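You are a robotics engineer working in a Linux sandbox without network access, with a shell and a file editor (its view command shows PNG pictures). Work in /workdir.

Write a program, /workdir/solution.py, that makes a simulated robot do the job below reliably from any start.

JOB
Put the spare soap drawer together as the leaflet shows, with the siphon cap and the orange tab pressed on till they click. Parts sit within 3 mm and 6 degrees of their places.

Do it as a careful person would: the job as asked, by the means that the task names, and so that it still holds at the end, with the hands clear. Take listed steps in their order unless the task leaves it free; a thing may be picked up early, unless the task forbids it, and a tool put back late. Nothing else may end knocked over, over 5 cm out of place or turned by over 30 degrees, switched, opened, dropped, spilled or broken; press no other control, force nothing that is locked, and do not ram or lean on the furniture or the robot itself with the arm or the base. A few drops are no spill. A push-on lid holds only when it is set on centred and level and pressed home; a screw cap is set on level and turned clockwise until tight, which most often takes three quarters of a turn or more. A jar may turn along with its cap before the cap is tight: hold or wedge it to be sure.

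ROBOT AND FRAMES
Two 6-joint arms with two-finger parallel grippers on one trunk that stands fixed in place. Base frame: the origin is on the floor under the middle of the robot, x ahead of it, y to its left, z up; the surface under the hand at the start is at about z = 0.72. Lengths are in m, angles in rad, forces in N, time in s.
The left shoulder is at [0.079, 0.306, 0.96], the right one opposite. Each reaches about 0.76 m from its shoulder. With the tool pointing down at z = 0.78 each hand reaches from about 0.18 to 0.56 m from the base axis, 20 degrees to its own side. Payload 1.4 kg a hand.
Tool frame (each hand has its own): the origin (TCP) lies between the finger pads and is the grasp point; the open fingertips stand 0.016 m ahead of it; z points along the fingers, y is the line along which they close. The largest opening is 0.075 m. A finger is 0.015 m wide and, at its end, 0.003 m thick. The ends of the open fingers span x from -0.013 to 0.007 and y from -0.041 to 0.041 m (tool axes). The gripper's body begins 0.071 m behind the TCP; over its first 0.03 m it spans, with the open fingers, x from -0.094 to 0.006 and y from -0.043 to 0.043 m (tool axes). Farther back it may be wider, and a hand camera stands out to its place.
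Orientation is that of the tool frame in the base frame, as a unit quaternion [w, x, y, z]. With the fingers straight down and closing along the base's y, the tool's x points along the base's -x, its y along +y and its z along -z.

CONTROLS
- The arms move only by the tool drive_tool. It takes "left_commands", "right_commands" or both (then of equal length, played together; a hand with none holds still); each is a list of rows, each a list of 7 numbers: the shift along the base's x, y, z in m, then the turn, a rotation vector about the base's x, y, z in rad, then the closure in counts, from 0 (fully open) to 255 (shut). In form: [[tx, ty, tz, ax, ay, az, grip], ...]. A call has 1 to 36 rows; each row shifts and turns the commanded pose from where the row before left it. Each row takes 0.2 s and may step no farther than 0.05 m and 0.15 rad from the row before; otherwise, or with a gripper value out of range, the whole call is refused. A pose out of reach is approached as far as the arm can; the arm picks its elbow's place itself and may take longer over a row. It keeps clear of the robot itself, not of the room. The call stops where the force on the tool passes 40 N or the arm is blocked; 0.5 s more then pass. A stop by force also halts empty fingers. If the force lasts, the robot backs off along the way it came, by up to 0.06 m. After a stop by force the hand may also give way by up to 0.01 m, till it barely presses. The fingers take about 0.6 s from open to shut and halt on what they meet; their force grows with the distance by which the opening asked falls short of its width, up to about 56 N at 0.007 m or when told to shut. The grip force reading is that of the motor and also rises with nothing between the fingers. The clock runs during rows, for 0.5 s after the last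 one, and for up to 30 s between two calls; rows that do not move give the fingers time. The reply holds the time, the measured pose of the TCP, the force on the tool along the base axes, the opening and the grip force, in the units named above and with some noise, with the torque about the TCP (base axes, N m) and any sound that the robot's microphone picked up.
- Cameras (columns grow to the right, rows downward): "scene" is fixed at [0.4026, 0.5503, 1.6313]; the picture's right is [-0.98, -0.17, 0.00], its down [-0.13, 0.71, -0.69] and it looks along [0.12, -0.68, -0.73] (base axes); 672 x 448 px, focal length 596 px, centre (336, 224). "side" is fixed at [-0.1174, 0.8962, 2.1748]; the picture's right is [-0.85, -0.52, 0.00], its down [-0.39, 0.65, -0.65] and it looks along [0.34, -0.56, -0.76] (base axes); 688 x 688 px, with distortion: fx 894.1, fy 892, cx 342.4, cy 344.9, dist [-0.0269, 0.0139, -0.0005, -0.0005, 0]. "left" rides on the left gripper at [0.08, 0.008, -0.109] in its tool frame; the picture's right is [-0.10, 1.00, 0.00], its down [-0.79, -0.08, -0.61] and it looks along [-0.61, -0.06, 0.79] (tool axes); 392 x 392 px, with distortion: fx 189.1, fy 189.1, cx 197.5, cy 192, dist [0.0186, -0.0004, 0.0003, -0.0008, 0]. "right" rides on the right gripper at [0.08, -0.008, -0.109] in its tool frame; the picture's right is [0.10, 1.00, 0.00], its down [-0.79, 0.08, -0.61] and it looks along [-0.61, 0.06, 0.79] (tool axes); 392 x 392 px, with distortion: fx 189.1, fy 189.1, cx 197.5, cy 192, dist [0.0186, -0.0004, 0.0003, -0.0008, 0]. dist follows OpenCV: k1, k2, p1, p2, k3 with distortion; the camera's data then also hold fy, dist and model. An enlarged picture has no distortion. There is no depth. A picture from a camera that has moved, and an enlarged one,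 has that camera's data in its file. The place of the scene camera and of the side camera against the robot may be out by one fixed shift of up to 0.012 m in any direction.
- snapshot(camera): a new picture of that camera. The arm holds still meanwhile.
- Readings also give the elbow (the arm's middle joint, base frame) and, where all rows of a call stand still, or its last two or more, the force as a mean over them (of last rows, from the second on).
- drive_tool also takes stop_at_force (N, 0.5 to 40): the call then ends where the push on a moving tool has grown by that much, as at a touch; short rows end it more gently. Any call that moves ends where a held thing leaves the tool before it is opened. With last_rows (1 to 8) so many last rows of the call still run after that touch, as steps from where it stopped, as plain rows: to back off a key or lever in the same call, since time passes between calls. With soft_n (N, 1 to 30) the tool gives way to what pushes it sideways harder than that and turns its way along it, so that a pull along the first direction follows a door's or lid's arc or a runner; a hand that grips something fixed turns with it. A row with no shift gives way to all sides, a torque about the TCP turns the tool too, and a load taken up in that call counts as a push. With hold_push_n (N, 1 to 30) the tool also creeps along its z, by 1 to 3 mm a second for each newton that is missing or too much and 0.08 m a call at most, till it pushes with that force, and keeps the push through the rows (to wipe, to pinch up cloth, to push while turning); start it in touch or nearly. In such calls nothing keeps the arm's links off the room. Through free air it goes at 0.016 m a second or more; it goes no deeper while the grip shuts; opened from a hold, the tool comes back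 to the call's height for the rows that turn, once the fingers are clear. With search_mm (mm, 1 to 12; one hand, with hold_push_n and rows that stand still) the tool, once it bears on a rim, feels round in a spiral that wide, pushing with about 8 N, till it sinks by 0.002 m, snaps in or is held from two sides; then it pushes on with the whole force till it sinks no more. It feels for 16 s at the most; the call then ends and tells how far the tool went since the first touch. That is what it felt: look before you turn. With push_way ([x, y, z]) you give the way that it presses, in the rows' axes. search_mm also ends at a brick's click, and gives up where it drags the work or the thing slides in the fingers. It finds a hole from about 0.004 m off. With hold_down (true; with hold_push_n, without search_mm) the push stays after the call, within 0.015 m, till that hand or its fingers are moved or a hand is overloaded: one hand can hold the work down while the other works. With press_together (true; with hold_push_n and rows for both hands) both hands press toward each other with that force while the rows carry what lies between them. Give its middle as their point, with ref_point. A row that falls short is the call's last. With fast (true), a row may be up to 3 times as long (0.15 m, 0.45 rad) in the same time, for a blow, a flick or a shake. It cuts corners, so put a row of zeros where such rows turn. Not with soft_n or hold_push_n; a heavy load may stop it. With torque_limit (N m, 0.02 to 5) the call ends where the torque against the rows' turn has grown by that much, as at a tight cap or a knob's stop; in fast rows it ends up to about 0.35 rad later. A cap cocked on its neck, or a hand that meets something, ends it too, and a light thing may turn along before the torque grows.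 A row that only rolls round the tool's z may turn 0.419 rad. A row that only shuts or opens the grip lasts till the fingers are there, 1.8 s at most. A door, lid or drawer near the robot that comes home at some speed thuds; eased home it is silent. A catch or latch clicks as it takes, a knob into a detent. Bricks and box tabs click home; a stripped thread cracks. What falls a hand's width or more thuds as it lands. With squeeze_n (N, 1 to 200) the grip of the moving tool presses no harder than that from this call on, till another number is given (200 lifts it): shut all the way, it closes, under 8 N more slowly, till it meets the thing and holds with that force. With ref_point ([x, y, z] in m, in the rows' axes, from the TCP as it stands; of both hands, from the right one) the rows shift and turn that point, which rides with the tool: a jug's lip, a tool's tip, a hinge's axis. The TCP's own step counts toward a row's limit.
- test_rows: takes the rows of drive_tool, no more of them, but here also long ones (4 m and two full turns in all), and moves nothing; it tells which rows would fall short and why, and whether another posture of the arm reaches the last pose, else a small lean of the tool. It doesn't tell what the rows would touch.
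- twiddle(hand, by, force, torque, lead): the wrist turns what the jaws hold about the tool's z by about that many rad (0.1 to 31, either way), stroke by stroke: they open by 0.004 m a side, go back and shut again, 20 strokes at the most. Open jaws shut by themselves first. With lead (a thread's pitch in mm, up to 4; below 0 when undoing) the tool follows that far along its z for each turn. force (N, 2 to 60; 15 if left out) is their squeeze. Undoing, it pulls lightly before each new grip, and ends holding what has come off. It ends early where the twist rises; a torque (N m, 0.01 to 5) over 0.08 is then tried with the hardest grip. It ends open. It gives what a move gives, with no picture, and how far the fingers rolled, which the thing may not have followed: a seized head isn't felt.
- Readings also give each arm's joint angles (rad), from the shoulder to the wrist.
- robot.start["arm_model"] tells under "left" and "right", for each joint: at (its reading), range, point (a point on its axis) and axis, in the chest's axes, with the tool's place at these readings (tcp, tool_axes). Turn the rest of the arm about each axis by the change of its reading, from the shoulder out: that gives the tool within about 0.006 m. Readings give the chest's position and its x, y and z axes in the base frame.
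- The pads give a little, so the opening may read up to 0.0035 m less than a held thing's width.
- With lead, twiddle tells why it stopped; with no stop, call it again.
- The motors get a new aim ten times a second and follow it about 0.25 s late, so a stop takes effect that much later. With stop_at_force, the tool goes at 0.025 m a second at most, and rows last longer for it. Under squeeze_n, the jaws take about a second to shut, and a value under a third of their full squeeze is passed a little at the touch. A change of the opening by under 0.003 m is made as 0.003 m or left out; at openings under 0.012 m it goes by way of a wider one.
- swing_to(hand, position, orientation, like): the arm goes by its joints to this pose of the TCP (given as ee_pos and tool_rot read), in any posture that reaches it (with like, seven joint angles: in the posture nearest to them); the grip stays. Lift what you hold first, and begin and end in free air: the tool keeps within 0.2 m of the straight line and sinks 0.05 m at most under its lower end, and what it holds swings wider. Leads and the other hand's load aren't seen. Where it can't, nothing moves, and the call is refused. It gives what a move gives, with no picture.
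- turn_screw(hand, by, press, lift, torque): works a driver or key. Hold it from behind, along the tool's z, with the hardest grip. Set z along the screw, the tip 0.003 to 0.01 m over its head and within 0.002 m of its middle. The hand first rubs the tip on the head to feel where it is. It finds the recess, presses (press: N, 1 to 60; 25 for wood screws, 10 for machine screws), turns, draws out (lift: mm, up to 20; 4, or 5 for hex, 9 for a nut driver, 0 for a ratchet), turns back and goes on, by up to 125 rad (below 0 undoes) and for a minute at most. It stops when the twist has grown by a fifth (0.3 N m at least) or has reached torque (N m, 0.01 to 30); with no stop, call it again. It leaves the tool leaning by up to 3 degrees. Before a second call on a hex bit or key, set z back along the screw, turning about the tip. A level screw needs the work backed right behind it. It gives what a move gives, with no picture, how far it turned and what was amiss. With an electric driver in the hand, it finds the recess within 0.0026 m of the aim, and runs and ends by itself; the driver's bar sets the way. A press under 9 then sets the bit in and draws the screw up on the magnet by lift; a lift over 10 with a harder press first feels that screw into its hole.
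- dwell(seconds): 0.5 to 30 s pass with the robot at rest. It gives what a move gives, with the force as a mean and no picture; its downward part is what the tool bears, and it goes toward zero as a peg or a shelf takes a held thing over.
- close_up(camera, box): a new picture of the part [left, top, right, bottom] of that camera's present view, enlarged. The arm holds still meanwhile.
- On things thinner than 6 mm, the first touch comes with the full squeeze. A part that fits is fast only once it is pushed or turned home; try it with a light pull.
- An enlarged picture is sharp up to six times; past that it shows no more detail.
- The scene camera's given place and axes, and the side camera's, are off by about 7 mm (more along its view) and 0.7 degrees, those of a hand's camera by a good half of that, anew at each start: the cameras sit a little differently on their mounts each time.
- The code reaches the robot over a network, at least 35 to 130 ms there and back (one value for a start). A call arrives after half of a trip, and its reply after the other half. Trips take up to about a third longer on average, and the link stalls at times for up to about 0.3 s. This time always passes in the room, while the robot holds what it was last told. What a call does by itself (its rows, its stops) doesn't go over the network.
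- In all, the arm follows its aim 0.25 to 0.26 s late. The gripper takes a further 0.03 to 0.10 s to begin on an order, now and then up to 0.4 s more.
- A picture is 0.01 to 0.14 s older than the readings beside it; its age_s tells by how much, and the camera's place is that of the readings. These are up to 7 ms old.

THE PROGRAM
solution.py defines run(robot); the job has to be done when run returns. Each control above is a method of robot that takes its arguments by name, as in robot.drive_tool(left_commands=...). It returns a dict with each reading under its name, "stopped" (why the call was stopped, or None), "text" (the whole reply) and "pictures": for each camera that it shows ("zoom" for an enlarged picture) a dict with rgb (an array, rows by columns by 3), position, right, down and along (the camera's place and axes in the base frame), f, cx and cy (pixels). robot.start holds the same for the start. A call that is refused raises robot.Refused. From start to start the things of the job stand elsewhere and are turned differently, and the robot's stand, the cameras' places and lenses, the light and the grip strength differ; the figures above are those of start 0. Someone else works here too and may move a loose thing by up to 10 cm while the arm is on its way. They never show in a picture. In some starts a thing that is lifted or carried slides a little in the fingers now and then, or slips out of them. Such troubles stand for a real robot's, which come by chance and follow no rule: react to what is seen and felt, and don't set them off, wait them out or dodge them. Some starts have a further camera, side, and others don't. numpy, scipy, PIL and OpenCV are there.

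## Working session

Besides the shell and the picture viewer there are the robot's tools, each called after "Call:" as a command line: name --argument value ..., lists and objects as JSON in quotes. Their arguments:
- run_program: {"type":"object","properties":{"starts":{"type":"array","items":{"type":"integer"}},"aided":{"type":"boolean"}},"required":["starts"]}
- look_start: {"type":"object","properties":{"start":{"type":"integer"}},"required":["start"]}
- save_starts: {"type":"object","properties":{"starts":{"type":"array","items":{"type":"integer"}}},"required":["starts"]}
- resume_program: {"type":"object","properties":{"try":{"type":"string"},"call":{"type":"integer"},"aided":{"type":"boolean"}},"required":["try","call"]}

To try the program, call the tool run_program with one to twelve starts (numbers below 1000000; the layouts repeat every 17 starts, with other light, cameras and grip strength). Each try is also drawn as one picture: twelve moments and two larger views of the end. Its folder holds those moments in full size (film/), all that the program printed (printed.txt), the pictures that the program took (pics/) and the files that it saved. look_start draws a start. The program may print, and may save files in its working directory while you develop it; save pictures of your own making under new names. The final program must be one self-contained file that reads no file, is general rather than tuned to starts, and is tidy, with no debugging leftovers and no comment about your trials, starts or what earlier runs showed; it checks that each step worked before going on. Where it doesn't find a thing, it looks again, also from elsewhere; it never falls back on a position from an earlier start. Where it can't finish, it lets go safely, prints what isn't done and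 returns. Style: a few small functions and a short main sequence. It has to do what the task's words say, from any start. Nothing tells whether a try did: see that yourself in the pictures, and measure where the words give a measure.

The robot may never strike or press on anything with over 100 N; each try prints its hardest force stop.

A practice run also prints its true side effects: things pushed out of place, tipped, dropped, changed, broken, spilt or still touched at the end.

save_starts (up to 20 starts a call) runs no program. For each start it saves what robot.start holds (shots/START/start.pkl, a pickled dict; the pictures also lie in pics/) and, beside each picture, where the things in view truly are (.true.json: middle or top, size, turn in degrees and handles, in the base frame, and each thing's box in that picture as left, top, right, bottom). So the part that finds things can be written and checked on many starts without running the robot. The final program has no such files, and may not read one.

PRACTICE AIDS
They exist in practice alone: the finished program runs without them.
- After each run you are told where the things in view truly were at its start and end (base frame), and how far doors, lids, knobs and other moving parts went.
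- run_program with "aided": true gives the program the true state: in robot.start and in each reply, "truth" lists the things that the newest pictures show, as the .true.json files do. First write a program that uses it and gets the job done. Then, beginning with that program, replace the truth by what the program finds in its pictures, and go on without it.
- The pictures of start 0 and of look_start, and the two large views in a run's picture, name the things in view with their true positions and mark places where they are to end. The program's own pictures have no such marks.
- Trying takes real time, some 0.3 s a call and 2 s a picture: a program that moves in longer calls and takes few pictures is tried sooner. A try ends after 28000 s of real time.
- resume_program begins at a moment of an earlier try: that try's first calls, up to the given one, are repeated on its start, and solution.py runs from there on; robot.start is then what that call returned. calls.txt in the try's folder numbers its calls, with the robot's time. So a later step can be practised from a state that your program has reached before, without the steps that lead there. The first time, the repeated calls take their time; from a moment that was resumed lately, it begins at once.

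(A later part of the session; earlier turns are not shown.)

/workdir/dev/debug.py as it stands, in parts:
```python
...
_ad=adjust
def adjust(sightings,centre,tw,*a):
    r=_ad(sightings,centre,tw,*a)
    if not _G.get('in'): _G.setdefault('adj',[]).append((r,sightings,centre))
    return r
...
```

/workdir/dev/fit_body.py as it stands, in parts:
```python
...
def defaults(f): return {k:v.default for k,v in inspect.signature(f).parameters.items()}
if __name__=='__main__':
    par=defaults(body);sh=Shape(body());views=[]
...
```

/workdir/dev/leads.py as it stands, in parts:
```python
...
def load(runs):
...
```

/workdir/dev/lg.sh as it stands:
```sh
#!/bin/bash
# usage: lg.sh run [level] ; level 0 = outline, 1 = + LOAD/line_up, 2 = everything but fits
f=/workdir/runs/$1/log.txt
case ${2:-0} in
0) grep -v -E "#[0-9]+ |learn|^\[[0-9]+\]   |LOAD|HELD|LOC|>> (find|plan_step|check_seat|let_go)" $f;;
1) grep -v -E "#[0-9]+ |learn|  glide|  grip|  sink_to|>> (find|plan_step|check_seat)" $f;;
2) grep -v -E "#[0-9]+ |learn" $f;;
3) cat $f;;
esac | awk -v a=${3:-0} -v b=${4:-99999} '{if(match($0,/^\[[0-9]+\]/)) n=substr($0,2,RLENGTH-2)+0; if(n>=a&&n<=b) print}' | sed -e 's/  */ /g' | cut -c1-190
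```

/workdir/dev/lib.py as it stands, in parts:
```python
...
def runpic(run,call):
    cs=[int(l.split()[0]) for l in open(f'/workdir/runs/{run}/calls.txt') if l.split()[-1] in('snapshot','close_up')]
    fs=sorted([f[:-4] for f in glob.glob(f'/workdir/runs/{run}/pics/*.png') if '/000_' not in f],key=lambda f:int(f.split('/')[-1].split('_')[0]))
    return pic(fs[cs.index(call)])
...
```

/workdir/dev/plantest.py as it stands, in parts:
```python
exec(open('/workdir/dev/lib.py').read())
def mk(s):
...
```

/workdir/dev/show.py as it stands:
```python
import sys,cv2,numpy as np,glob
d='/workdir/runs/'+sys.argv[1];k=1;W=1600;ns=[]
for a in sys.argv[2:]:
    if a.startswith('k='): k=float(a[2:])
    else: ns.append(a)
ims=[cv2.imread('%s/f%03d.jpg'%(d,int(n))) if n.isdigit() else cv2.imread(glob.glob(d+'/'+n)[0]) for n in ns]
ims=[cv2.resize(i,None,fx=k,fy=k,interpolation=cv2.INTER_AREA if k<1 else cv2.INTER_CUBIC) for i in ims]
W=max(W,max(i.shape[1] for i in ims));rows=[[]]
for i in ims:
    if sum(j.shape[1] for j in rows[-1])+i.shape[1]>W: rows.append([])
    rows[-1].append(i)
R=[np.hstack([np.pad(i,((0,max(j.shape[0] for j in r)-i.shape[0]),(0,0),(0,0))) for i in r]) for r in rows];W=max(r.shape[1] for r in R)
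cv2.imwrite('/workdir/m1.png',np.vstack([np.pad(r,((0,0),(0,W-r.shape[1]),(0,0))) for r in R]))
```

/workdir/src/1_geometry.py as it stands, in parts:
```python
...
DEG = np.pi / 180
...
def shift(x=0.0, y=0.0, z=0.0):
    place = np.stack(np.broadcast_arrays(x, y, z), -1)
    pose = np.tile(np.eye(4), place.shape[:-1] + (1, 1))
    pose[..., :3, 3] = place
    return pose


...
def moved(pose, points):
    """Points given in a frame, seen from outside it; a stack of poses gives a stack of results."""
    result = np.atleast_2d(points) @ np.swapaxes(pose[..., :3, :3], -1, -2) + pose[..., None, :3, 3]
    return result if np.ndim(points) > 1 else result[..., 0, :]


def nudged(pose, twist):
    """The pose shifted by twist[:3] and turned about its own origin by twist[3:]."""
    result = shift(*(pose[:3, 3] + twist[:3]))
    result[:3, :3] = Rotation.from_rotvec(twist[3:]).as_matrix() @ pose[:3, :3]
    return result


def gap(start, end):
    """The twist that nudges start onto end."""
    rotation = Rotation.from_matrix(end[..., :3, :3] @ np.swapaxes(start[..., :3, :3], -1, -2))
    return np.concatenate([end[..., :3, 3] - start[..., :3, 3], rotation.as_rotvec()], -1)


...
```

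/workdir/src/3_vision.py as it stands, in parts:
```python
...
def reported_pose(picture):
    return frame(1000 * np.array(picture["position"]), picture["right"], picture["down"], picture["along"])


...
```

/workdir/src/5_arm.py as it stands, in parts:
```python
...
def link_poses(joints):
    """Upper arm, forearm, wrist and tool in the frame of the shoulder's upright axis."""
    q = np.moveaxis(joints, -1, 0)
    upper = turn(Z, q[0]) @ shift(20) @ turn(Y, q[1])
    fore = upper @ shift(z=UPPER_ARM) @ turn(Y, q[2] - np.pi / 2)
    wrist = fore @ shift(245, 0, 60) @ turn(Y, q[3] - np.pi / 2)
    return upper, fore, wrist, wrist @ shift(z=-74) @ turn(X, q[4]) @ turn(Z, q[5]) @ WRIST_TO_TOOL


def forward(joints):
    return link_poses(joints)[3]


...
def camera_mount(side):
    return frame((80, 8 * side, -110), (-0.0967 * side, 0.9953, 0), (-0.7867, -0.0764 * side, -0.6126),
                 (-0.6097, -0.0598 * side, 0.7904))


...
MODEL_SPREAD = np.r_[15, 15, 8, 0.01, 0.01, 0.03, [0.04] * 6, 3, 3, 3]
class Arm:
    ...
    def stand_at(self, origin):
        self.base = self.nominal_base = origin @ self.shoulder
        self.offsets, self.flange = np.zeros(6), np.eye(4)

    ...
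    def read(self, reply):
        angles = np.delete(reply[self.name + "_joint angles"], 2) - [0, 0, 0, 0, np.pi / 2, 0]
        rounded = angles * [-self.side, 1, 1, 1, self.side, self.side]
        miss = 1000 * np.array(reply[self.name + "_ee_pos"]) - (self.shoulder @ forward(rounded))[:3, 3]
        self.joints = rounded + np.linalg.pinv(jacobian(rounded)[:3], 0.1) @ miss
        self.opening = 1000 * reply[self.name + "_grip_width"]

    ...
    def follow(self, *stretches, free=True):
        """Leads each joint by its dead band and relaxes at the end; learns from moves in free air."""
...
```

```bash
cd /workdir; ls runs | tail -9; for s in 5 13 4 9 11; do echo == $s; dev/lg.sh 021_start$s 0 | grep -v -E "<< find|ADV|>> (take|seat)" | cut -c1-130; done
```

```text
020_start6
021_start0
021_start1
021_start11
021_start13
021_start4
021_start5
021_start7
021_start9
== 5
[66] << plan_step left tilt 65 w 26.0 cost 2.6 None q [-0.04 0.67 2.1 -0.18 -1.1 -0.97]
Trying again: the left hand is not to be made out over the drawer body.
[85] >> set_down left
Trying again: the gate is not where it was.
[113] << plan_step left tilt 31 w 26.0 cost 10.4 [-346.8 -175.49 1.68] q [-0.28 1.31 0.68 0.83 0.43 1. ]
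[137] >> set_down left
[154] << plan_step left tilt 28 w 26.0 cost 4.1 None q [-0.58 0.73 2.03 0.41 0.45 -1.42]
[203] << check_seat gate MISFIT [-0. -0.3 0.2 -1.1 -0.7 -0.2]
[212] >> draw_near
[238] << plan_step right tilt 60 w 24.0 cost 4.5 None q [ 0.67 0.72 2.02 -0.71 -0.02 -0.09]
[295] << check_seat sieve MISFIT [ 0.3 -0.3 0.2 -0.1 -0.2 0.1]
[297] >> check_heading cup
[299] << plan_step left tilt 66 w 48.8 cost 2.8 None q [-0.5 0.8 2. -0.66 -0.81 -0.42]
[356] << check_seat cup MISFIT [-0.4 -0.4 0.3 0.1 -0. 0.1]
[358] >> check_heading cap
[362] << plan_step right tilt 54 w 41.0 cost 10.5 [ 69.54 -181.28 8. ] q [ 0.16 1.6 0.26 0.48 -0.64 -0.65]
[378] >> set_down right
[400] >> check_heading cap
[402] << plan_step right tilt 23 w 16.0 cost 4.0 None q [ 0.62 1.23 0.92 1.06 -0.33 1.15]
Trying again: the cap is not to be seen in the hand.
[433] >> set_down right
[463] >> check_heading cap
Trying again: it is not plain which way round the cap is.
[474] >> check_heading cap
Trying again: it is not plain which way round the cap is.
[486] >> check_heading cap
Trying again: it is not plain which way round the cap is.
[497] >> check_heading cap
Stopped: it is not plain which way round the cap is. Not done: cap, grid, tab, panel
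real 2828 s, cpu 271, 508 calls
== 13
[66] << plan_step right tilt 51 w 26.0 cost 3.1 None q [0.65 1.17 0.98 0.27 0.53 0.43]
[127] << check_seat gate MISFIT [-0.3 0.3 0.2 0.2 -0. -0. ]
[129] >> draw_near
[149] << plan_step right tilt 51 w 24.0 cost 2.7 None q [ 0.81 0.98 1.27 0.5 -0.84 -1.09]
[205] << check_seat sieve MISFIT [ 0. 0.3 0.1 -0.2 0. -0.1]
[207] >> check_heading cup
[210] << plan_step left tilt 54 w 48.8 cost 2.6 None q [-0.81 1.23 0.89 0.15 -0.51 -0.46]
[275] << check_seat cup MISFIT [ 0.1 -0.3 0.1 -0. -0. 0. ]
[277] >> check_heading cap
[279] << plan_step right tilt 42 w 16.0 cost 9.4 None q [ 0.77 1.33 0.7 0.72 -0.65 -1. ]
[353] << check_seat cap MISFIT [-0. -0.3 0.8 -0.1 -0.4 0.3]
[355] >> press cap
[372] TEXT ['heard: snap']
[378] << check_seat cap MISFIT [-0.2 0.9 -0.3 0.2 -1.3 0.1]
[380] << plan_step right tilt 30 w 12.0 cost 1.7 None q [-0.37 0.78 1.72 0.17 0.17 0.3 ]
[442] << check_seat grid MISFIT [-0.6 0.3 0.5 -0. -0.1 -0. ]
[444] >> draw_near
[465] << plan_step right tilt 51 w 28.0 cost 2.9 None q [ 0.74 0.68 2.22 -0.41 -0.64 -0.73]
[522] << check_seat tab MISFIT [ 0.3 0.2 1.7 -0.2 0.2 0.1]
[524] >> press tab
[544] TEXT ['heard: snap']
[550] << check_seat tab MISFIT [ 0.1 0. 0.6 -0.3 0.5 0.2]
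[552] >> check_heading panel
[555] << plan_step left tilt 69 w 14.0 cost 3.6 None q [-0.18 0.7 2.29 -1.06 0.49 0.16]
[616] << check_seat panel MISFIT [-0.8 -0.2 -0. 0.9 1.2 0.6]
real 3083 s, cpu 304, 618 calls
== 4
[67] << plan_step left tilt 27 w 12.0 cost 1.3 None q [ 0.07 0.18 2.55 -0.04 -0. 0.04]
[106] << check_seat gate MISFIT [ 0.2 0. 0.1 -0.3 -0.3 -0.3]
[108] << plan_step left tilt 48 w 12.0 cost 5.7 None q [-0.15 0.83 1.93 0.99 0.59 -0.78]
[148] << check_seat sieve MISFIT [-0.4 0.1 -0. -0.3 0.2 0.2]
[150] >> check_heading cup
[154] << plan_step right tilt 45 w 48.8 cost 2.4 None q [ 0.2 1.03 1.13 0.94 -0.75 -1.51]
[216] << check_seat cup MISFIT [-0.3 0. 0.2 0. -0.1 0.1]
[218] >> check_heading cap
[220] << plan_step right tilt 24 w 16.0 cost 10.3 [ 252.64 -189.49 8. ] q [ 0.25 1.2 0.89 0.7 -0.13 -0.43]
[233] >> set_down right
[248] << plan_step right tilt 16 w 16.0 cost 5.4 None q [ 0.07 0.89 1.61 0.8 0.3 -1.17]
Trying again: the cap is not to be seen in the hand.
[283] >> set_down right
[298] << plan_step right tilt 42 w 16.0 cost 3.2 None q [ 0.47 0.5 2.28 -0.06 -0.56 -0.89]
[346] << check_seat cap MISFIT [ 0.8 -0.5 1. -0.1 0. -1.2]
[348] >> press cap
[365] TEXT ['heard: snap']
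[370] << check_seat cap MISFIT [ 1. -0.7 0.1 -0.1 0.4 -1.3]
[372] << plan_step right tilt 42 w 12.0 cost 1.9 None q [-0.16 0.57 2.25 -0.12 0.63 0.77]
[420] << check_seat grid MISFIT [ 1.1 -0.8 0.5 -0. 0.1 0. ]
[422] << plan_step left tilt 27 w 28.0 cost 2.4 None q [-0.55 1.23 0.85 0.66 -0.23 -0.37]
[463] << check_seat tab MISFIT [ 0.2 -0.2 1.7 -0.4 0.4 -0.1]
[465] >> press tab
[482] TEXT ['heard: snap']
[487] << check_seat tab MISFIT [ 0.2 -0.1 -0.1 -0.2 0.4 0.1]
[489] >> check_heading panel
[491] << plan_step left tilt 6 w 14.0 cost 2.4 None q [0.19 1. 1.04 1.08 0.06 1.21]
[561] << check_seat panel MISFIT [-0.3 -0.5 0.7 -0.2 0.1 -0.1]
real 2866 s, cpu 252, 562 calls
== 9
[63] << plan_step left tilt 33 w 26.0 cost 1.9 None q [ 0.03 0.57 1.9 0.72 -0.58 -1.73]
[80] >> set_down left
[92] TEXT ['heard: thud']
Trying again: the gate is not where it was.
Trying again: the gate is not to be found.
Stopped: the gate is not to be found. Not done: gate, sieve, cup, cap, grid, tab, panel
real 1584 s, cpu 165, 174 calls
== 11
[65] << plan_step right tilt 54 w 26.0 cost 2.3 None q [ 0.59 0.98 1.39 -0.03 0.6 0.49]
Trying again: the fingers did not close on the gate as planned.
[93] << plan_step right tilt 62 w 26.0 cost 2.4 None q [ 0.55 0.96 1.57 -0.33 0.7 0.42]
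[132] << check_seat gate MISFIT [ 0.6 -0.1 0.3 0.6 -0.2 -0.3]
[134] >> draw_near
[158] << plan_step left tilt 54 w 24.0 cost 8.1 [-103.49 -200.53 0. ] q [-0.22 1.2 0.96 0.05 -0.32 -0.16]
Trying again: the sieve is not where it was.
[170] >> draw_near
[192] << plan_step left tilt 54 w 24.0 cost 8.1 [-127.67 -199.6 0. ] q [-0.22 1.2 0.96 0.05 -0.32 -0.16]
Trying again: the fingers did not close on the sieve as planned.
[219] >> draw_near
[244] << plan_step left tilt 54 w 24.0 cost 8.1 [ 104.44 -204.84 0. ] q [-0.22 1.2 0.96 0.05 -0.32 -0.16]
Trying again: the sieve is not where it was.
[256] >> draw_near
[275] << plan_step left tilt 54 w 24.0 cost 8.1 [ -67.81 -197.34 0. ] q [-0.22 1.2 0.96 0.05 -0.32 -0.16]
Trying again: the sieve is not where it was.
[289] >> draw_near
[322] << plan_step left tilt 54 w 24.0 cost 8.1 [ -63.48 -198.55 0. ] q [-0.22 1.2 0.96 0.05 -0.32 -0.16]
Trying again: the fingers did not close on the sieve as planned.
[341] >> draw_near
[363] << plan_step left tilt 54 w 24.0 cost 8.1 [ -70.45 -200.75 0. ] q [-0.22 1.2 0.96 0.05 -0.32 -0.16]
Stopped: the sieve is not where it was. Not done: sieve, cup, cap, grid, tab, panel
real 2241 s, cpu 312, 371 calls
```

```bash
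cd /workdir && for s in 0 1 7; do ls runs/021_start$s | wc -l; ls runs/021_start$s | tail -5 | tr '\n' ' '; [ -f runs/021_start$s/log.txt ] && tail -3 runs/021_start$s/log.txt; done; dev/lg.sh 021_start13 2 129 149; echo; dev/lg.sh 021_start9 3 63 96
```

```text
38
f034.jpg log.txt pics printed.txt solution.py [72]   glide calls 1 by [ -0.5   1.  -23.9] miss [ 1.4 -0.5 -1.  -0.2 -0.3  0.1]
[73]   glide calls 1 by [-1.4  0.5 -6. ] miss [ 0.  -0.9  0.4 -0.1 -0.1  0.2]
[73]   sink_to calls 0 by -0.4 short 0.4
30
f026.jpg log.txt pics printed.txt solution.py [57] #26 examine search tab 0.77 242 [ 2.3  0.5 -2.  -0.2  1.  13. ]
[57] << find tab [ 292.88 -204.47    4.98] err [ 1.47 -1.3  -2.02] 179.7
[57] >> find panel
28
f024.jpg log.txt pics printed.txt solution.py [57] #24 examine search tab 0.72 137 [ 0.2 -0.3 -0.3 -0.   0.4 20.6]
[57] << find tab [258.02 -66.99   6.73] err [ 0.03 -1.83 -0.27] -0.7
[57] >> find panel
[129] >> draw_near
[129] >> take drawer body
[133] grip calls 1 19.0 ->19.4
[135] glide calls 1 by [ 2.3 -1.6 -23. ] miss [-1.1 1.5 3.5 0.5 0.2 0. ]
[137] glide calls 1 by [ 0.8 -2. -26.9] miss [ 0.1 -0.6 0.5 0. 0.1 0.1]
[138] glide calls 1 by [-0.1 0.6 -7.5] miss [ 0.2 -0.9 0.2 0. -0.1 -0.1]
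[138] sink_to calls 0 by -0.2 short 0.2
[140] grip calls 1 0 ->3.2
[141] glide calls 1 by [ 12. -30. 0.] miss [-11.1 21.2 13.8 4.7 3.6 0.4]
[141] >> let_go right
[142] grip calls 1 21 ->20.3
[143] glide calls 1 by [ 0. 0. 35.] miss [-0.3 0.1 -0.5 -0.1 -0. -0.1]
[143] >> find drawer body
[144] glide calls 1 by [ 0. 0. 15.] miss [-0.9 1.8 4.6 0.7 0.4 -0.1]
[149] << find drawer body [-0.51 -2.12 30.41] err [-0.51 -2.12 0.41] 0.9
[149] >> plan_step sieve
[149] << plan_step right tilt 51 w 24.0 cost 2.7 None q [ 0.81 0.98 1.27 0.5 -0.84 -1.09]
[149] >> take sieve

[63] #27 examine search sieve 0.84 550 [-1.1 -0.4 -0. 0. 0.1 6.9]
[63] << find sieve [-143.44 -186.11 31.48] err [ 1.03 -0.3 0.48] 0.7
[63] >> plan_step gate
[63] << plan_step left tilt 33 w 26.0 cost 1.9 None q [ 0.03 0.57 1.9 0.72 -0.58 -1.73]
[63] >> take gate
[66] #28 has_left fit body 0.87 1280 [ 0.2 0. -0.1 0. -0.1 -0. ]
[66] #29 has_left fit grid 0.75 402 [ 0.1 0.2 0.1 0. 0. -0.1]
[66] #30 has_left fit cap 0.84 98 [-0.1 0.2 -0.1 0. 0. -0.1]
[66] #31 has_left fit cup 0.89 376 [ 0.3 0.1 0.3 -0.1 0.2 -0.4]
[66] #32 has_left fit panel 0.77 719 [ 0.1 -0. -0.1 0.2 -0. 0.1]
[66] #33 has_left fit sieve 0.72 214 [ 0.1 -0. 0.1 -0.1 -0. -0.3]
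[67] grip calls 1 42.0 ->42.0
[68] #34 sight search gate 0.85 100 [ 0.8 -2.5 -1. -0.4 -0.3 4.2]
[69] glide calls 1 by [ 1.8 -2.3 -4.7] miss [-0.9 -3.6 -1.8 -0.4 0.3 0. ]
[70] #35 sight search gate 0.88 99 [-1.1 -2.7 -1.4 -0.3 2.9 4. ]
[71] glide calls 1 by [ 2.3 3.4 -21.7] miss [-1. -1.4 -1.6 -0.2 -0.2 0.2]
[72] glide calls 1 by [ 1. 1.4 -5.4] miss [ 0.8 -2.9 -1.9 -0.3 -0.1 -0. ]
[73] sink_to calls 1 by 1.9 short -0.2
[74] #36 sight search gate 0.91 98 [-1.8 0.7 -0.2 0.2 -2.1 4.2]
[75] glide calls 1 by [-3.9 2.1 7. ] miss [-0.3 -0. -0.3 0. 0.3 -0. ]
[76] glide calls 1 by [ 0.3 0. -6.7] miss [-0.6 0.1 0.2 0.2 0.1 0. ]
[76] sink_to calls 0 by -0.2 short 0.2
[77] #37 sight search gate 0.87 98 [-0.2 -0.1 -0.3 -0.1 -3.4 4. ]
[78] grip calls 1 0 ->25.2
[79] glide calls 1 by [ 0. 0. 25.] miss [ 0.5 -0.1 0.7 0.2 0. -0.1]
[80] HELD f38 0.66/0.84/0.84 0.84 [ 0.7 -0. -1.9 0.3 -6.6 0. ] open 25.2
[80] >> set_down left
[81] glide calls 1 by [ 0. 0. 55.] miss [ 0.5 -0.9 1.3 0.3 0. -0.1]
[85] #39 has_left fit body 0.86 2666 [ 0.2 0. -0.2 0. -0. 0. ]
[85] #40 has_left fit grid 0.75 402 [ 0.1 0.2 0.1 0. 0. -0.1]
[85] #41 has_left fit cap 0.81 98 [-0.1 0.1 -0.1 0. 0. -0.1]
[85] #42 has_left fit cup 0.88 376 [ 0.3 0.1 0.4 -0.1 0.2 -0.6]
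[85] #43 has_left fit tab 0.72 204 [ 0. -0. 0.2 -0. 0. 0. ]
[85] #44 has_left fit panel 0.80 944 [-0.1 0. -0.1 0.2 0. 0.1]
[85] #45 has_left fit sieve 0.75 600 [ 0.1 -0.1 -0.2 -0.2 -0.2 -0.1]
[86] HELD f46 0.92 0.92 [-0. 0. 0.1 -0.1 -0. -0.1] open 25.2
[87] glide calls 1 by [ -1.2 0.8 -68.7] miss [ 0.3 -0.7 -0.5 -0.4 -0. -0. ]
[88] glide calls 1 by [-0.3 0.7 -9.5] miss [ 0.8 -0.6 0.2 -0.4 -0.1 -0.1]
[91] sink_to calls 3 by -4.2 short 3.6
[91] >> let_go left
[92] TEXT ['heard: thud']
[92] grip calls 1 44 ->44.2
[93] glide calls 1 by [ 0. 0. 35.] miss [ 2.1 1.9 3.1 0.2 -0.2 -0. ]
[94] #47 sight search gate 0.36 144 [ 3.9 -13.6 -0.5 -1.7 -1. -5.1]
Trying again: the gate is not where it was.
[94] ADV gate t=1223
[96] #48 has_left fit body 0.86 2662 [ 0.2 0. -0.2 0. -0. 0. ]
[96] #49 has_left fit grid 0.75 402 [ 0.1 0.2 0. 0. 0. -0.1]
[96] #50 has_left fit cap 0.83 98 [-0.1 0.1 -0.1 0. 0. -0.1]
[96] #51 has_left fit cup 0.90 376 [ 0.3 0.1 0.4 -0.1 0.2 -0.5]
[96] #52 has_left fit tab 0.68 211 [-0. 0. 0.2 -0. 0. 0.2]
[96] #53 has_left fit panel 0.80 944 [-0.1 -0. -0.1 0.2 0. 0.1]
[96] #54 has_left fit sieve 0.76 600 [ 0.1 -0.1 -0.2 -0.2 -0.2 -0.1]
[96] >> find gate
```

```bash
cd /workdir && f() { dev/lg.sh $1 3 $2 $3 | grep -v -E "has_left|learn|>> find" | cut -c1-130; echo; }; f 021_start5 76 85; f 021_start5 420 458; f 021_start4 270 283; f 021_start11 70 80;  f 021_start11 158 166; f 021_start11 196 215
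```

```text
[76] glide calls 1 by [ 0.5 1.6 -6. ] miss [ 0.2 -0.9 -0.3 -0. -0. -0.1]
[76] sink_to calls 0 by 0.3 short -0.3
[77] #43 sight search gate 0.83 76 [ 0.1 -0.6 -0.1 0. -0.8 3.2]
[78] grip calls 1 0 ->25.4
[79] glide calls 1 by [ 0. 0. 25.] miss [-0.5 -1.6 -3. -0.5 0.2 -0. ]
[80] HELD f44 0.91 0.91 [ 0.4 -0.2 -1.6 0.3 -4.9 0.1] open 25.4
[80] >> seat left
[81] glide calls 1 by [ 0. 0. 60.] miss [ 0.2 -1.5 -2.9 0.1 0. -0.1]
[83] HELD f45 0.89 0.89 [ 0. 0.1 0. 0.2 -0. 0.1] open 25.4
[85] #46 anchored fit body 0.85 1162 [-0.1 0.1 0.1 0. -0. 0. ]
[85] #47 anchored fit body 0.44 619 [ 0.7 4.2 -1.7 1.5 1.3 0.1]
[85] #48 anchored search body 0.54 613 [8.1 1.2 9.9 3. 0.2 0.2]
[85] #49 locate search gate 0.53 88 [-9.8 -3.7 -9.6 0.1 0.7 -0.2]
[85] LOC f50 0.42/0.36/0.36 0.42 [ 0.3 1.5 -0.1 0. 0.1 0.1 -0. 0. 0.1 0.1 0.1 0. ]
Trying again: the left hand is not to be made out over the drawer body.
[85] ADV gate t=1192
[85] >> set_down left

[420] HELD f298 0.96 0.96 [-0.1 -0.2 0.2 -0.3 -0.1 0.8] open 14.8
[422] #299 anchored fit body 0.89 1049 [-0. 0. 0. 0. 0. -0.]
[422] #300 anchored fit body 0.35 461 [-0.1 -1.1 -0.1 -0.3 -0. 0.5]
[422] #301 anchored search body 0.70 431 [-6. 0.9 -5.7 -0.8 1.1 -1.2]
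[422] #302 locate search cap 0.95 47 [ 3. 4.7 4. 0.6 -0.3 0.2]
[422] LOC f303 0.44/0.73/0.74 0.74 [-3.8 -3.2 0.3 0.1 -0.2 -0.1 -0.9 0.1 2.3 -0. -0.4 0.1]
[422] LOAD cap vs entry [ 4.7 7.6 62.5 1.1 0.8 -0.2]
[423] glide calls 1 by [ -5.2 -6.9 -50.2] miss [-0.1 1. 4.5 0.2 -0.2 0.1]
[425] sink_to calls 1 by 13.0 short -1.9
[426] line_up calls 3 miss 0.54 h 7.9 q [ 0.48 0.97 1.54 -0.62 -0.23 -0.1 ]
[427] HELD f304 0.96 0.96 [-0.4 -0.1 -0.6 0.1 0.5 -0. ] open 14.8
[429] #305 anchored fit body 0.88 935 [ 0.1 -0. -0.1 -0. -0. 0. ]
[429] #306 anchored fit body 0.72 65 [ 0. -0. 0.1 -0. -0. -0. ]
[429] #307 anchored search body 0.76 61 [11.3 0.3 -1.5 -0.6 2.2 -4. ]
[429] #308 locate search cap 0.91 43 [-2.1 1.3 0.6 0.4 -0. 0. ]
[429] LOC f309 0.80/0.80/0.80 0.80 [-0.2 0.3 0.7 -0. 0. 0. -0.2 0. 0.3 0. -0.2 0. ]
[429] LOAD cap vs entry [-0.7 2.3 8.6 0.1 -0.2 0.2]
[432] sink_to calls 3 by -17.6 short 2.0
[433] HELD f310 0.00/0.36/0.36 0.00 [0. 0. 0. 0. 0. 0.] open 14.4
Trying again: the cap is not to be seen in the hand.
[433] ADV cap t=2573
[433] >> set_down right
[434] glide calls 1 by [ 0. 0. 65.] miss [ 0.6 -2.5 -3.7 -0.8 -0.2 0. ]
[438] HELD f315 0.95 0.95 [ 1.4 -0.1 -1.7 0.1 -0.1 -0.1] open 14.4
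[439] glide calls 1 by [ 1.1 2.3 -67.6] miss [ 3.9 -2.3 -0.9 -0.4 -0.2 -0.4]
[440] glide calls 1 by [-3.9 2.3 -9.1] miss [-0.4 -1.4 0.5 -0.2 0.1 0.3]
[443] sink_to calls 3 by -4.5 short 4.0
[443] >> let_go right
[444] grip calls 1 34 ->33.5
[445] glide calls 1 by [ 0. 0. 35.] miss [-0.5 -0.2 0.9 0. 0. 0.1]
[446] #316 sight search cap 0.94 60 [-0.6 -0.1 0.8 -0.3 -0. 0.3]
[449] #320 examine search cap 0.95 61 [ 1.6 3. -0.6 -0.1 -0.3 8.3]
[449] #321 examine search cap 0.95 61 [ 1.6 3. -0.6 -0.1 -0.3 8.3]
[450] glide calls 1 by [ 0. 0. 30.] miss [ 0.5 0.6 0.9 0.1 0.1 -0.1]
[455] #324 examine search cap 0.33 168 [-2.2 3.3 0.1 0.3 0.6 3.1]
[455] #325 examine search cap 0.30 125 [-0.2 6.7 4.3 -0.2 -0.4 4.3]
[457] #326 examine search cap 0.24 120 [-1.2 14.7 -2.1 -0.5 0.1 -3.5]
[457] #327 examine search cap 0.20 151 [11.9 6. 0.2 0.4 -0. 22.4]

[271] sink_to calls 1 by 13.2 short -1.5
[275] line_up calls 6 miss 0.35 h 6.6 q [ 0.86 1.05 1.45 -0.51 -0.63 -0.32]
[276] HELD f201 0.96 0.96 [-0. 0. 0.2 -0. 1.3 0. ] open 14.9
[278] #202 anchored fit body 0.88 863 [ 0. -0. 0.1 -0. 0. 0. ]
[279] #203 anchored fit body 0.89 994 [-0. 0. 0. 0. 0. 0.]
[279] #204 anchored fit body 0.76 56 [-0.1 -0.1 0.1 -0. 0.2 0.5]
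[279] #205 locate search cap 0.39 38 [-11.8 -3.9 1.5 -0.2 0.6 0.3]
[279] LOC f206 0.87/0.87/0.22 0.87 [ 0. 0.2 0.3 0. -0. 0. -0.2 0. 0.3 0. -0.3 -0.1]
[279] LOAD cap vs entry [-1.9 1.5 6.6 -0.6 0.2 -0. ]
[282] sink_to calls 3 by -15.7 short 1.4
[283] HELD f207 0.00/0.00/0.00 0.00 [0. 0. 0. 0. 0. 0.] open 14.9
Trying again: the cap is not to be seen in the hand.
[283] ADV cap t=1866
[283] >> set_down right

[70] #36 sight search gate 0.83 104 [-2.5 -1. 3.8 0. 0.1 4. ]
[71] glide calls 1 by [-2.7 -1.8 -4.3] miss [ 1. -1.2 0.4 -0.2 -0.1 0. ]
[72] #37 sight search gate 0.66 101 [-22.9 -5.7 -3.3 1.2 -1. -0. ]
[73] glide calls 1 by [-22.6 -5. -30.5] miss [ 2.6 -0.6 -0.5 -0.4 -0.4 0.1]
[74] glide calls 1 by [-2.6 0.6 -6.5] miss [ 1.7 -1.1 -0.2 -0.2 -0.5 0. ]
[74] sink_to calls 0 by 0.2 short -0.2
[75] #38 sight search gate 0.70 96 [ 3.5 0.1 5.4 -0.1 0.1 -0.6]
[76] glide calls 1 by [ 1.8 1. 12.7] miss [ 0.2 -0.1 -2. 0.1 -0.3 0.2]
[77] glide calls 1 by [-0.2 0.1 -5. ] miss [ 0. -0.3 1.4 0. -0.2 0.2]
[77] sink_to calls 0 by -1.4 short 1.4
[78] #39 sight search gate 0.68 106 [ 2.6 2.6 -0.3 -0. -1.7 0.8]
[79] grip calls 1 0 ->0.0
[80] grip calls 1 42.0 ->42.5
Trying again: the fingers did not close on the gate as planned.
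[80] ADV gate t=1131

[158] #105 examine search body 0.85 2683 [-3.5 -0.3 1.7 -0. 0.7 3.3]
[158] #106 examine search body 0.58 2676 [-3.5 -0.3 1.6 -0. 0.7 3.3]
[158] << find drawer body [-0.39 -0.97 30.34] err [-0.39 -0.97 0.34] 0.6
[158] >> plan_step sieve
[158] << plan_step left tilt 54 w 24.0 cost 8.1 [-103.49 -200.53 0. ] q [-0.22 1.2 0.96 0.05 -0.32 -0.16]
[158] >> take sieve
[162] grip calls 1 40.0 ->40.1
[163] #112 sight search sieve 0.38 146 [-7.4 1. 14.8 1.5 -0.9 2.2]
Trying again: the sieve is not where it was.
[163] ADV sieve t=1446

[196] grip calls 1 40.0 ->40.1
[197] #136 sight search sieve 0.66 108 [-0. -0.2 1.1 -1.5 1.2 4. ]
[198] glide calls 1 by [ 0.9 -0.2 -2.1] miss [-1.1 0.9 2.9 0.3 0. 0.2]
[199] #137 sight search sieve 0.71 149 [-0.6 -0.9 0.9 0. 0. 4.1]
[200] glide calls 1 by [ -0.7 -3.4 -26.2] miss [ 0. 1.7 1.6 0. 0.2 -0. ]
[201] glide calls 1 by [-0. -1.7 -8.6] miss [-0.4 -0.2 2.6 0. 0.1 -0. ]
[204] sink_to calls 3 by -2.6 short 4.3
[205] glide calls 1 by [-0.1 -1.7 2.7] miss [-0.6 0.9 -2.2 0.1 -0.1 0.2]
[206] glide calls 1 by [ 0.6 -0.9 -4.8] miss [-0.4 0.9 2.5 0.3 0.2 -0.1]
[209] sink_to calls 3 by -2.5 short -0.6
[210] grip calls 1 0 ->34.8
[211] grip calls 1 40.0 ->39.8
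Trying again: the fingers did not close on the sieve as planned.
[211] ADV sieve t=1611
[214] glide calls 1 by [ 0. 0. 30.] miss [ 0.8 -1.5 -3.1 -0.4 -0. -0.1]
```

```bash
cd /workdir && python3 dev/show.py 021_start5 50 303 310 324 k=0.7 && cp m1.png m2.png && python3 dev/show.py 021_start11 36 37 38 112 136 137 k=0.66
```

```text
(no output)
```

View /workdir/m2.png

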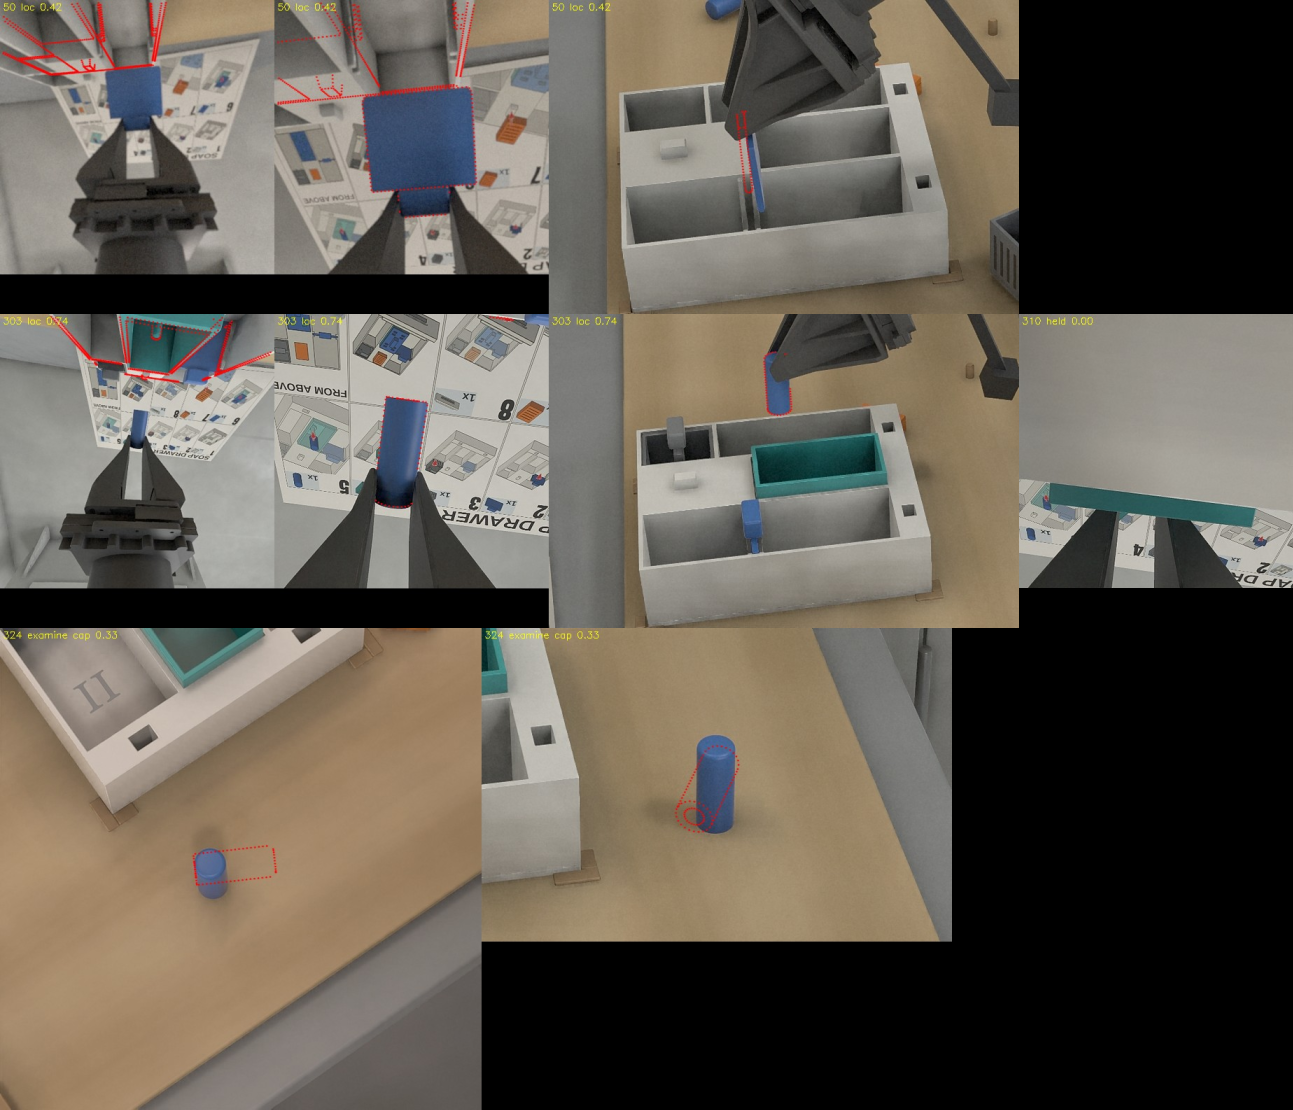

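View /workdir/m1.png

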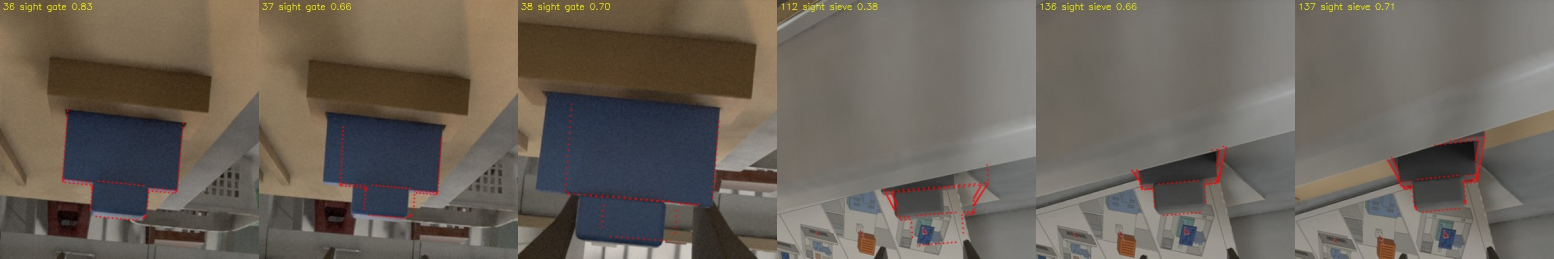

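```bash
cd /workdir && cat > dev/kin.py <<'E'
exec(open('/workdir/dev/lib.py').read())
D=[]
for r in sorted(glob.glob('/workdir/runs/02*/states.pkl')):
    S=pickle.load(open(r,'rb'))
    if not S: continue
    for a in S[-1]['state']['arms']:
        if len(a['sightings'])>12: D.append((r.split('/')[-2],a['name'],a['nominal_base'],*map(np.array,zip(*a['sightings']))))
def lever(q):
    f=lambda q:moved(forward(q),np.array([-35.,0,-100]))[...,2]
    return np.stack([(f(q+1e-4*e)-f(q))/1e-4 for e in np.eye(6)],-1)
SP=np.r_[MODEL_SPREAD,[.03]*6]
def model(p,B,q):
    return nudged(B,p[:6])@forward(q+p[6:12]-p[15:21]*lever(q)/[1,500,300,100,50,20])@shift(*p[12:15])
def solve(B,q,T,sp,p0=np.zeros(21)):
    alike=np.exp(-(norm(q[:,None]-q,axis=2)/.15)**2).sum(1,keepdims=True)
    f=lambda x:np.r_[(gap(model(p0+x*sp,B,q),T)/np.repeat([1.5,.005],3)/np.sqrt(alike)).ravel(),x]
    return p0+least_squares(f,np.zeros(21),loss='soft_l1',f_scale=2).x*sp
if __name__=='__main__':
  for r,n,B,q,T in D:
    o=[]
    for sp in (np.r_[MODEL_SPREAD,[1e-6]*6],SP):
        p=solve(B,q,T,sp);e=gap(model(p,B,q),T);o.append('rms %.1f'%np.sqrt((e[:,:3]**2).sum(1).mean()))
        p5=solve(B,q[:5],T[:5],sp);e=gap(model(p5,B,q[5:]),T[5:])[:,:3];o.append('pred %s max %.0f'%(e.mean(0).round(1),norm(e,axis=1).max()))
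    print(r,n[0],len(q),*o,(p[16:20]/DEG).round(1),p[:3].round())
E
python3 dev/kin.py; grep learn runs/021_start5/log.txt | head -14
```

```text
020_start12 l 24 rms 1.4 pred [-0.4 -0.1 -0.3] max 4 rms 1.4 pred [-0.2  0.2  0.6] max 5 [ 0.4 -0.3  0.1 -0.1] [10. 25.  1.]
020_start2 r 19 rms 1.0 pred [-0.4 -0.  -0.5] max 2 rms 0.9 pred [-0.5  0.2  0.6] max 3 [ 0.5 -0.3 -0.  -0.1] [ -8. -24.  -1.]
020_start6 r 27 rms 1.2 pred [-0.6 -0.4 -0.5] max 3 rms 1.2 pred [-0.6  0.3  1.4] max 5 [ 0.8 -0.1  0.2 -0.2] [-1. 11.  0.]
021_start13 l 14 rms 0.9 pred [ 0.1 -0.7 -1.7] max 3 rms 0.8 pred [ 0.1 -0.4 -1.1] max 2 [ 0.7  0.   0.5 -0.1] [-4.  9. -0.]
021_start13 r 30 rms 1.0 pred [ 0.4 -0.7 -1.5] max 4 rms 0.9 pred [ 0.2 -0.3  0.1] max 3 [ 0.7 -0.2  0.4 -0.1] [ 3. -9.  1.]
021_start4 l 21 rms 0.9 pred [ 0.1  0.6 -0.4] max 2 rms 0.7 pred [0.1 0.7 0.6] max 2 [ 0.6  0.   0.2 -0. ] [-9. -9. -1.]
021_start4 r 18 rms 0.9 pred [-0.   0.2 -1. ] max 2 rms 0.8 pred [-0.1  0.2 -0. ] max 2 [ 1.   0.2  0.3 -0.1] [-15. -15.   3.]
[9] learn left [-11.9 -17.6  -1.8   0.7   3.8  -1.9]
[12] learn left [-2.5  0.   4.4  0.3 -1.  -0.2]
[15] learn left [ 0.9  0.7  0.8  0.1 -0.2 -0.1]
[18] learn left [ 0.3 -2.2 -0.4  0.2 -0.3 -0.3]
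[21] learn left [ 0.2 -1.  -0.1  0.1 -0.1  0.2]
[25] learn right [ -8.2 -18.6  -7.3  -2.5  -4.2   1.1]
[28] learn right [ 0.6 -6.   5.7  1.9  0.3 -0.3]
[31] learn right [-3.7  5.  -1.   0.1 -0.3 -0. ]
[34] learn right [-1.3 -1.2  0.8 -0.   0.3  0.3]
[36] learn right [ 1.5 -0.6 -0.5 -0.1  0.  -0.1]
[175] learn left [-1.  -0.5 -1.5 -0.1  0.  -0.1]
[181] learn left [ 0.2 -0.  -0.5  0.  -0.  -0.1]
[189] learn left [-0.2  1.   0.8 -0.  -0.   0.1]
[262] learn right [-2.  -4.5 -4.5 -0.2  0.   0. ]
```

```bash
cd /workdir && cat > dev/t1.py <<'E'
exec(open('/workdir/dev/lib.py').read())
for run in ('021_start5','021_start13','021_start4'):
  S=pickle.load(open(f'runs/{run}/states.pkl','rb'));o=[]
  for s in S:
    if s['kind']=='loc':
        a=[a for a in s['state']['arms'] if a['name']==s['arm']][0];c=s['call']
        C=a['shoulder']@forward(a['joints'])@camera_mount(a['side'])
        e=[gap(C,reported_pose(runpic(run,k)))[:3] for k in (c,c+1)]
        if norm(e[1])>1.6 or c<90: print(run,c,*e)
F=pickle.load(open('runs/021_start5/follow.pkl','rb'))
for f in F:
    if 78<f['call']<88: print(f['call'],f['who'],f['path'][0],f['path'][-1],(f['q']-f['path'][-1])/DEG)
E
python3 dev/t1.py; sed -n 78,90p runs/021_start5/calls.txt; dev/lg.sh 021_start5 3 85 92 | grep -v has_left
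```

```text
021_start5 83 [-3.65  2.74 -9.26] [-3.75  2.64 -9.26]
021_start13 86 [-0.17  0.04  0.58] [-0.17  0.04  0.58]
021_start4 83 [ 0.07 -0.81 -0.8 ] [ 0.07 -0.81 -0.8 ]
80 glide [-0.06  0.58  2.1  -0.06 -1.03 -0.95] [-0.06  0.41  2.04  0.15 -1.04 -0.95] [-0.1   0.15  0.61 -0.84  0.05  0.04]
81 cross [-0.06  0.42  2.05  0.14 -1.03 -0.95] [-0.54  1.24  0.62  0.35  0.63  0.49] [-0.02  0.26 -0.3   0.34  0.06 -0.04]
85 cross [-0.54  1.24  0.62  0.36  0.63  0.49] [-0.31  1.01  1.03  0.39  0.85  0.79] [-0.12 -0.02  0.    0.63 -0.05  0.08]
78 205.7 s drive_tool
79 209.3 s drive_tool
80 209.7 s close_up
81 213.0 s drive_tool
82 220.7 s drive_tool
83 221.0 s close_up
84 221.4 s snapshot
85 221.8 s close_up
86 230.0 s drive_tool
87 230.3 s snapshot
88 230.7 s snapshot
89 231.9 s close_up
90 237.8 s drive_tool
[85] #46 anchored fit body 0.85 1162 [-0.1 0.1 0.1 0. -0. 0. ]
[85] #47 anchored fit body 0.44 619 [ 0.7 4.2 -1.7 1.5 1.3 0.1]
[85] #48 anchored search body 0.54 613 [8.1 1.2 9.9 3. 0.2 0.2]
[85] #49 locate search gate 0.53 88 [-9.8 -3.7 -9.6 0.1 0.7 -0.2]
[85] LOC f50 0.42/0.36/0.36 0.42 [ 0.3 1.5 -0.1 0. 0.1 0.1 -0. 0. 0.1 0.1 0.1 0. ]
Trying again: the left hand is not to be made out over the drawer body.
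[85] ADV gate t=1192
[85] >> set_down left
[89] HELD f58 0.88 0.88 [-0.2 -0. 0.4 0. 0.5 0. ] open 25.4
[90] glide calls 1 by [ -0.2 1.7 -69. ] miss [ 1.1 -1. 0. -0.6 0.3 -0.3]
[91] glide calls 1 by [ -1.1 1. -10. ] miss [ 1.9 0.1 4.4 0. -0.4 -0.1]
```

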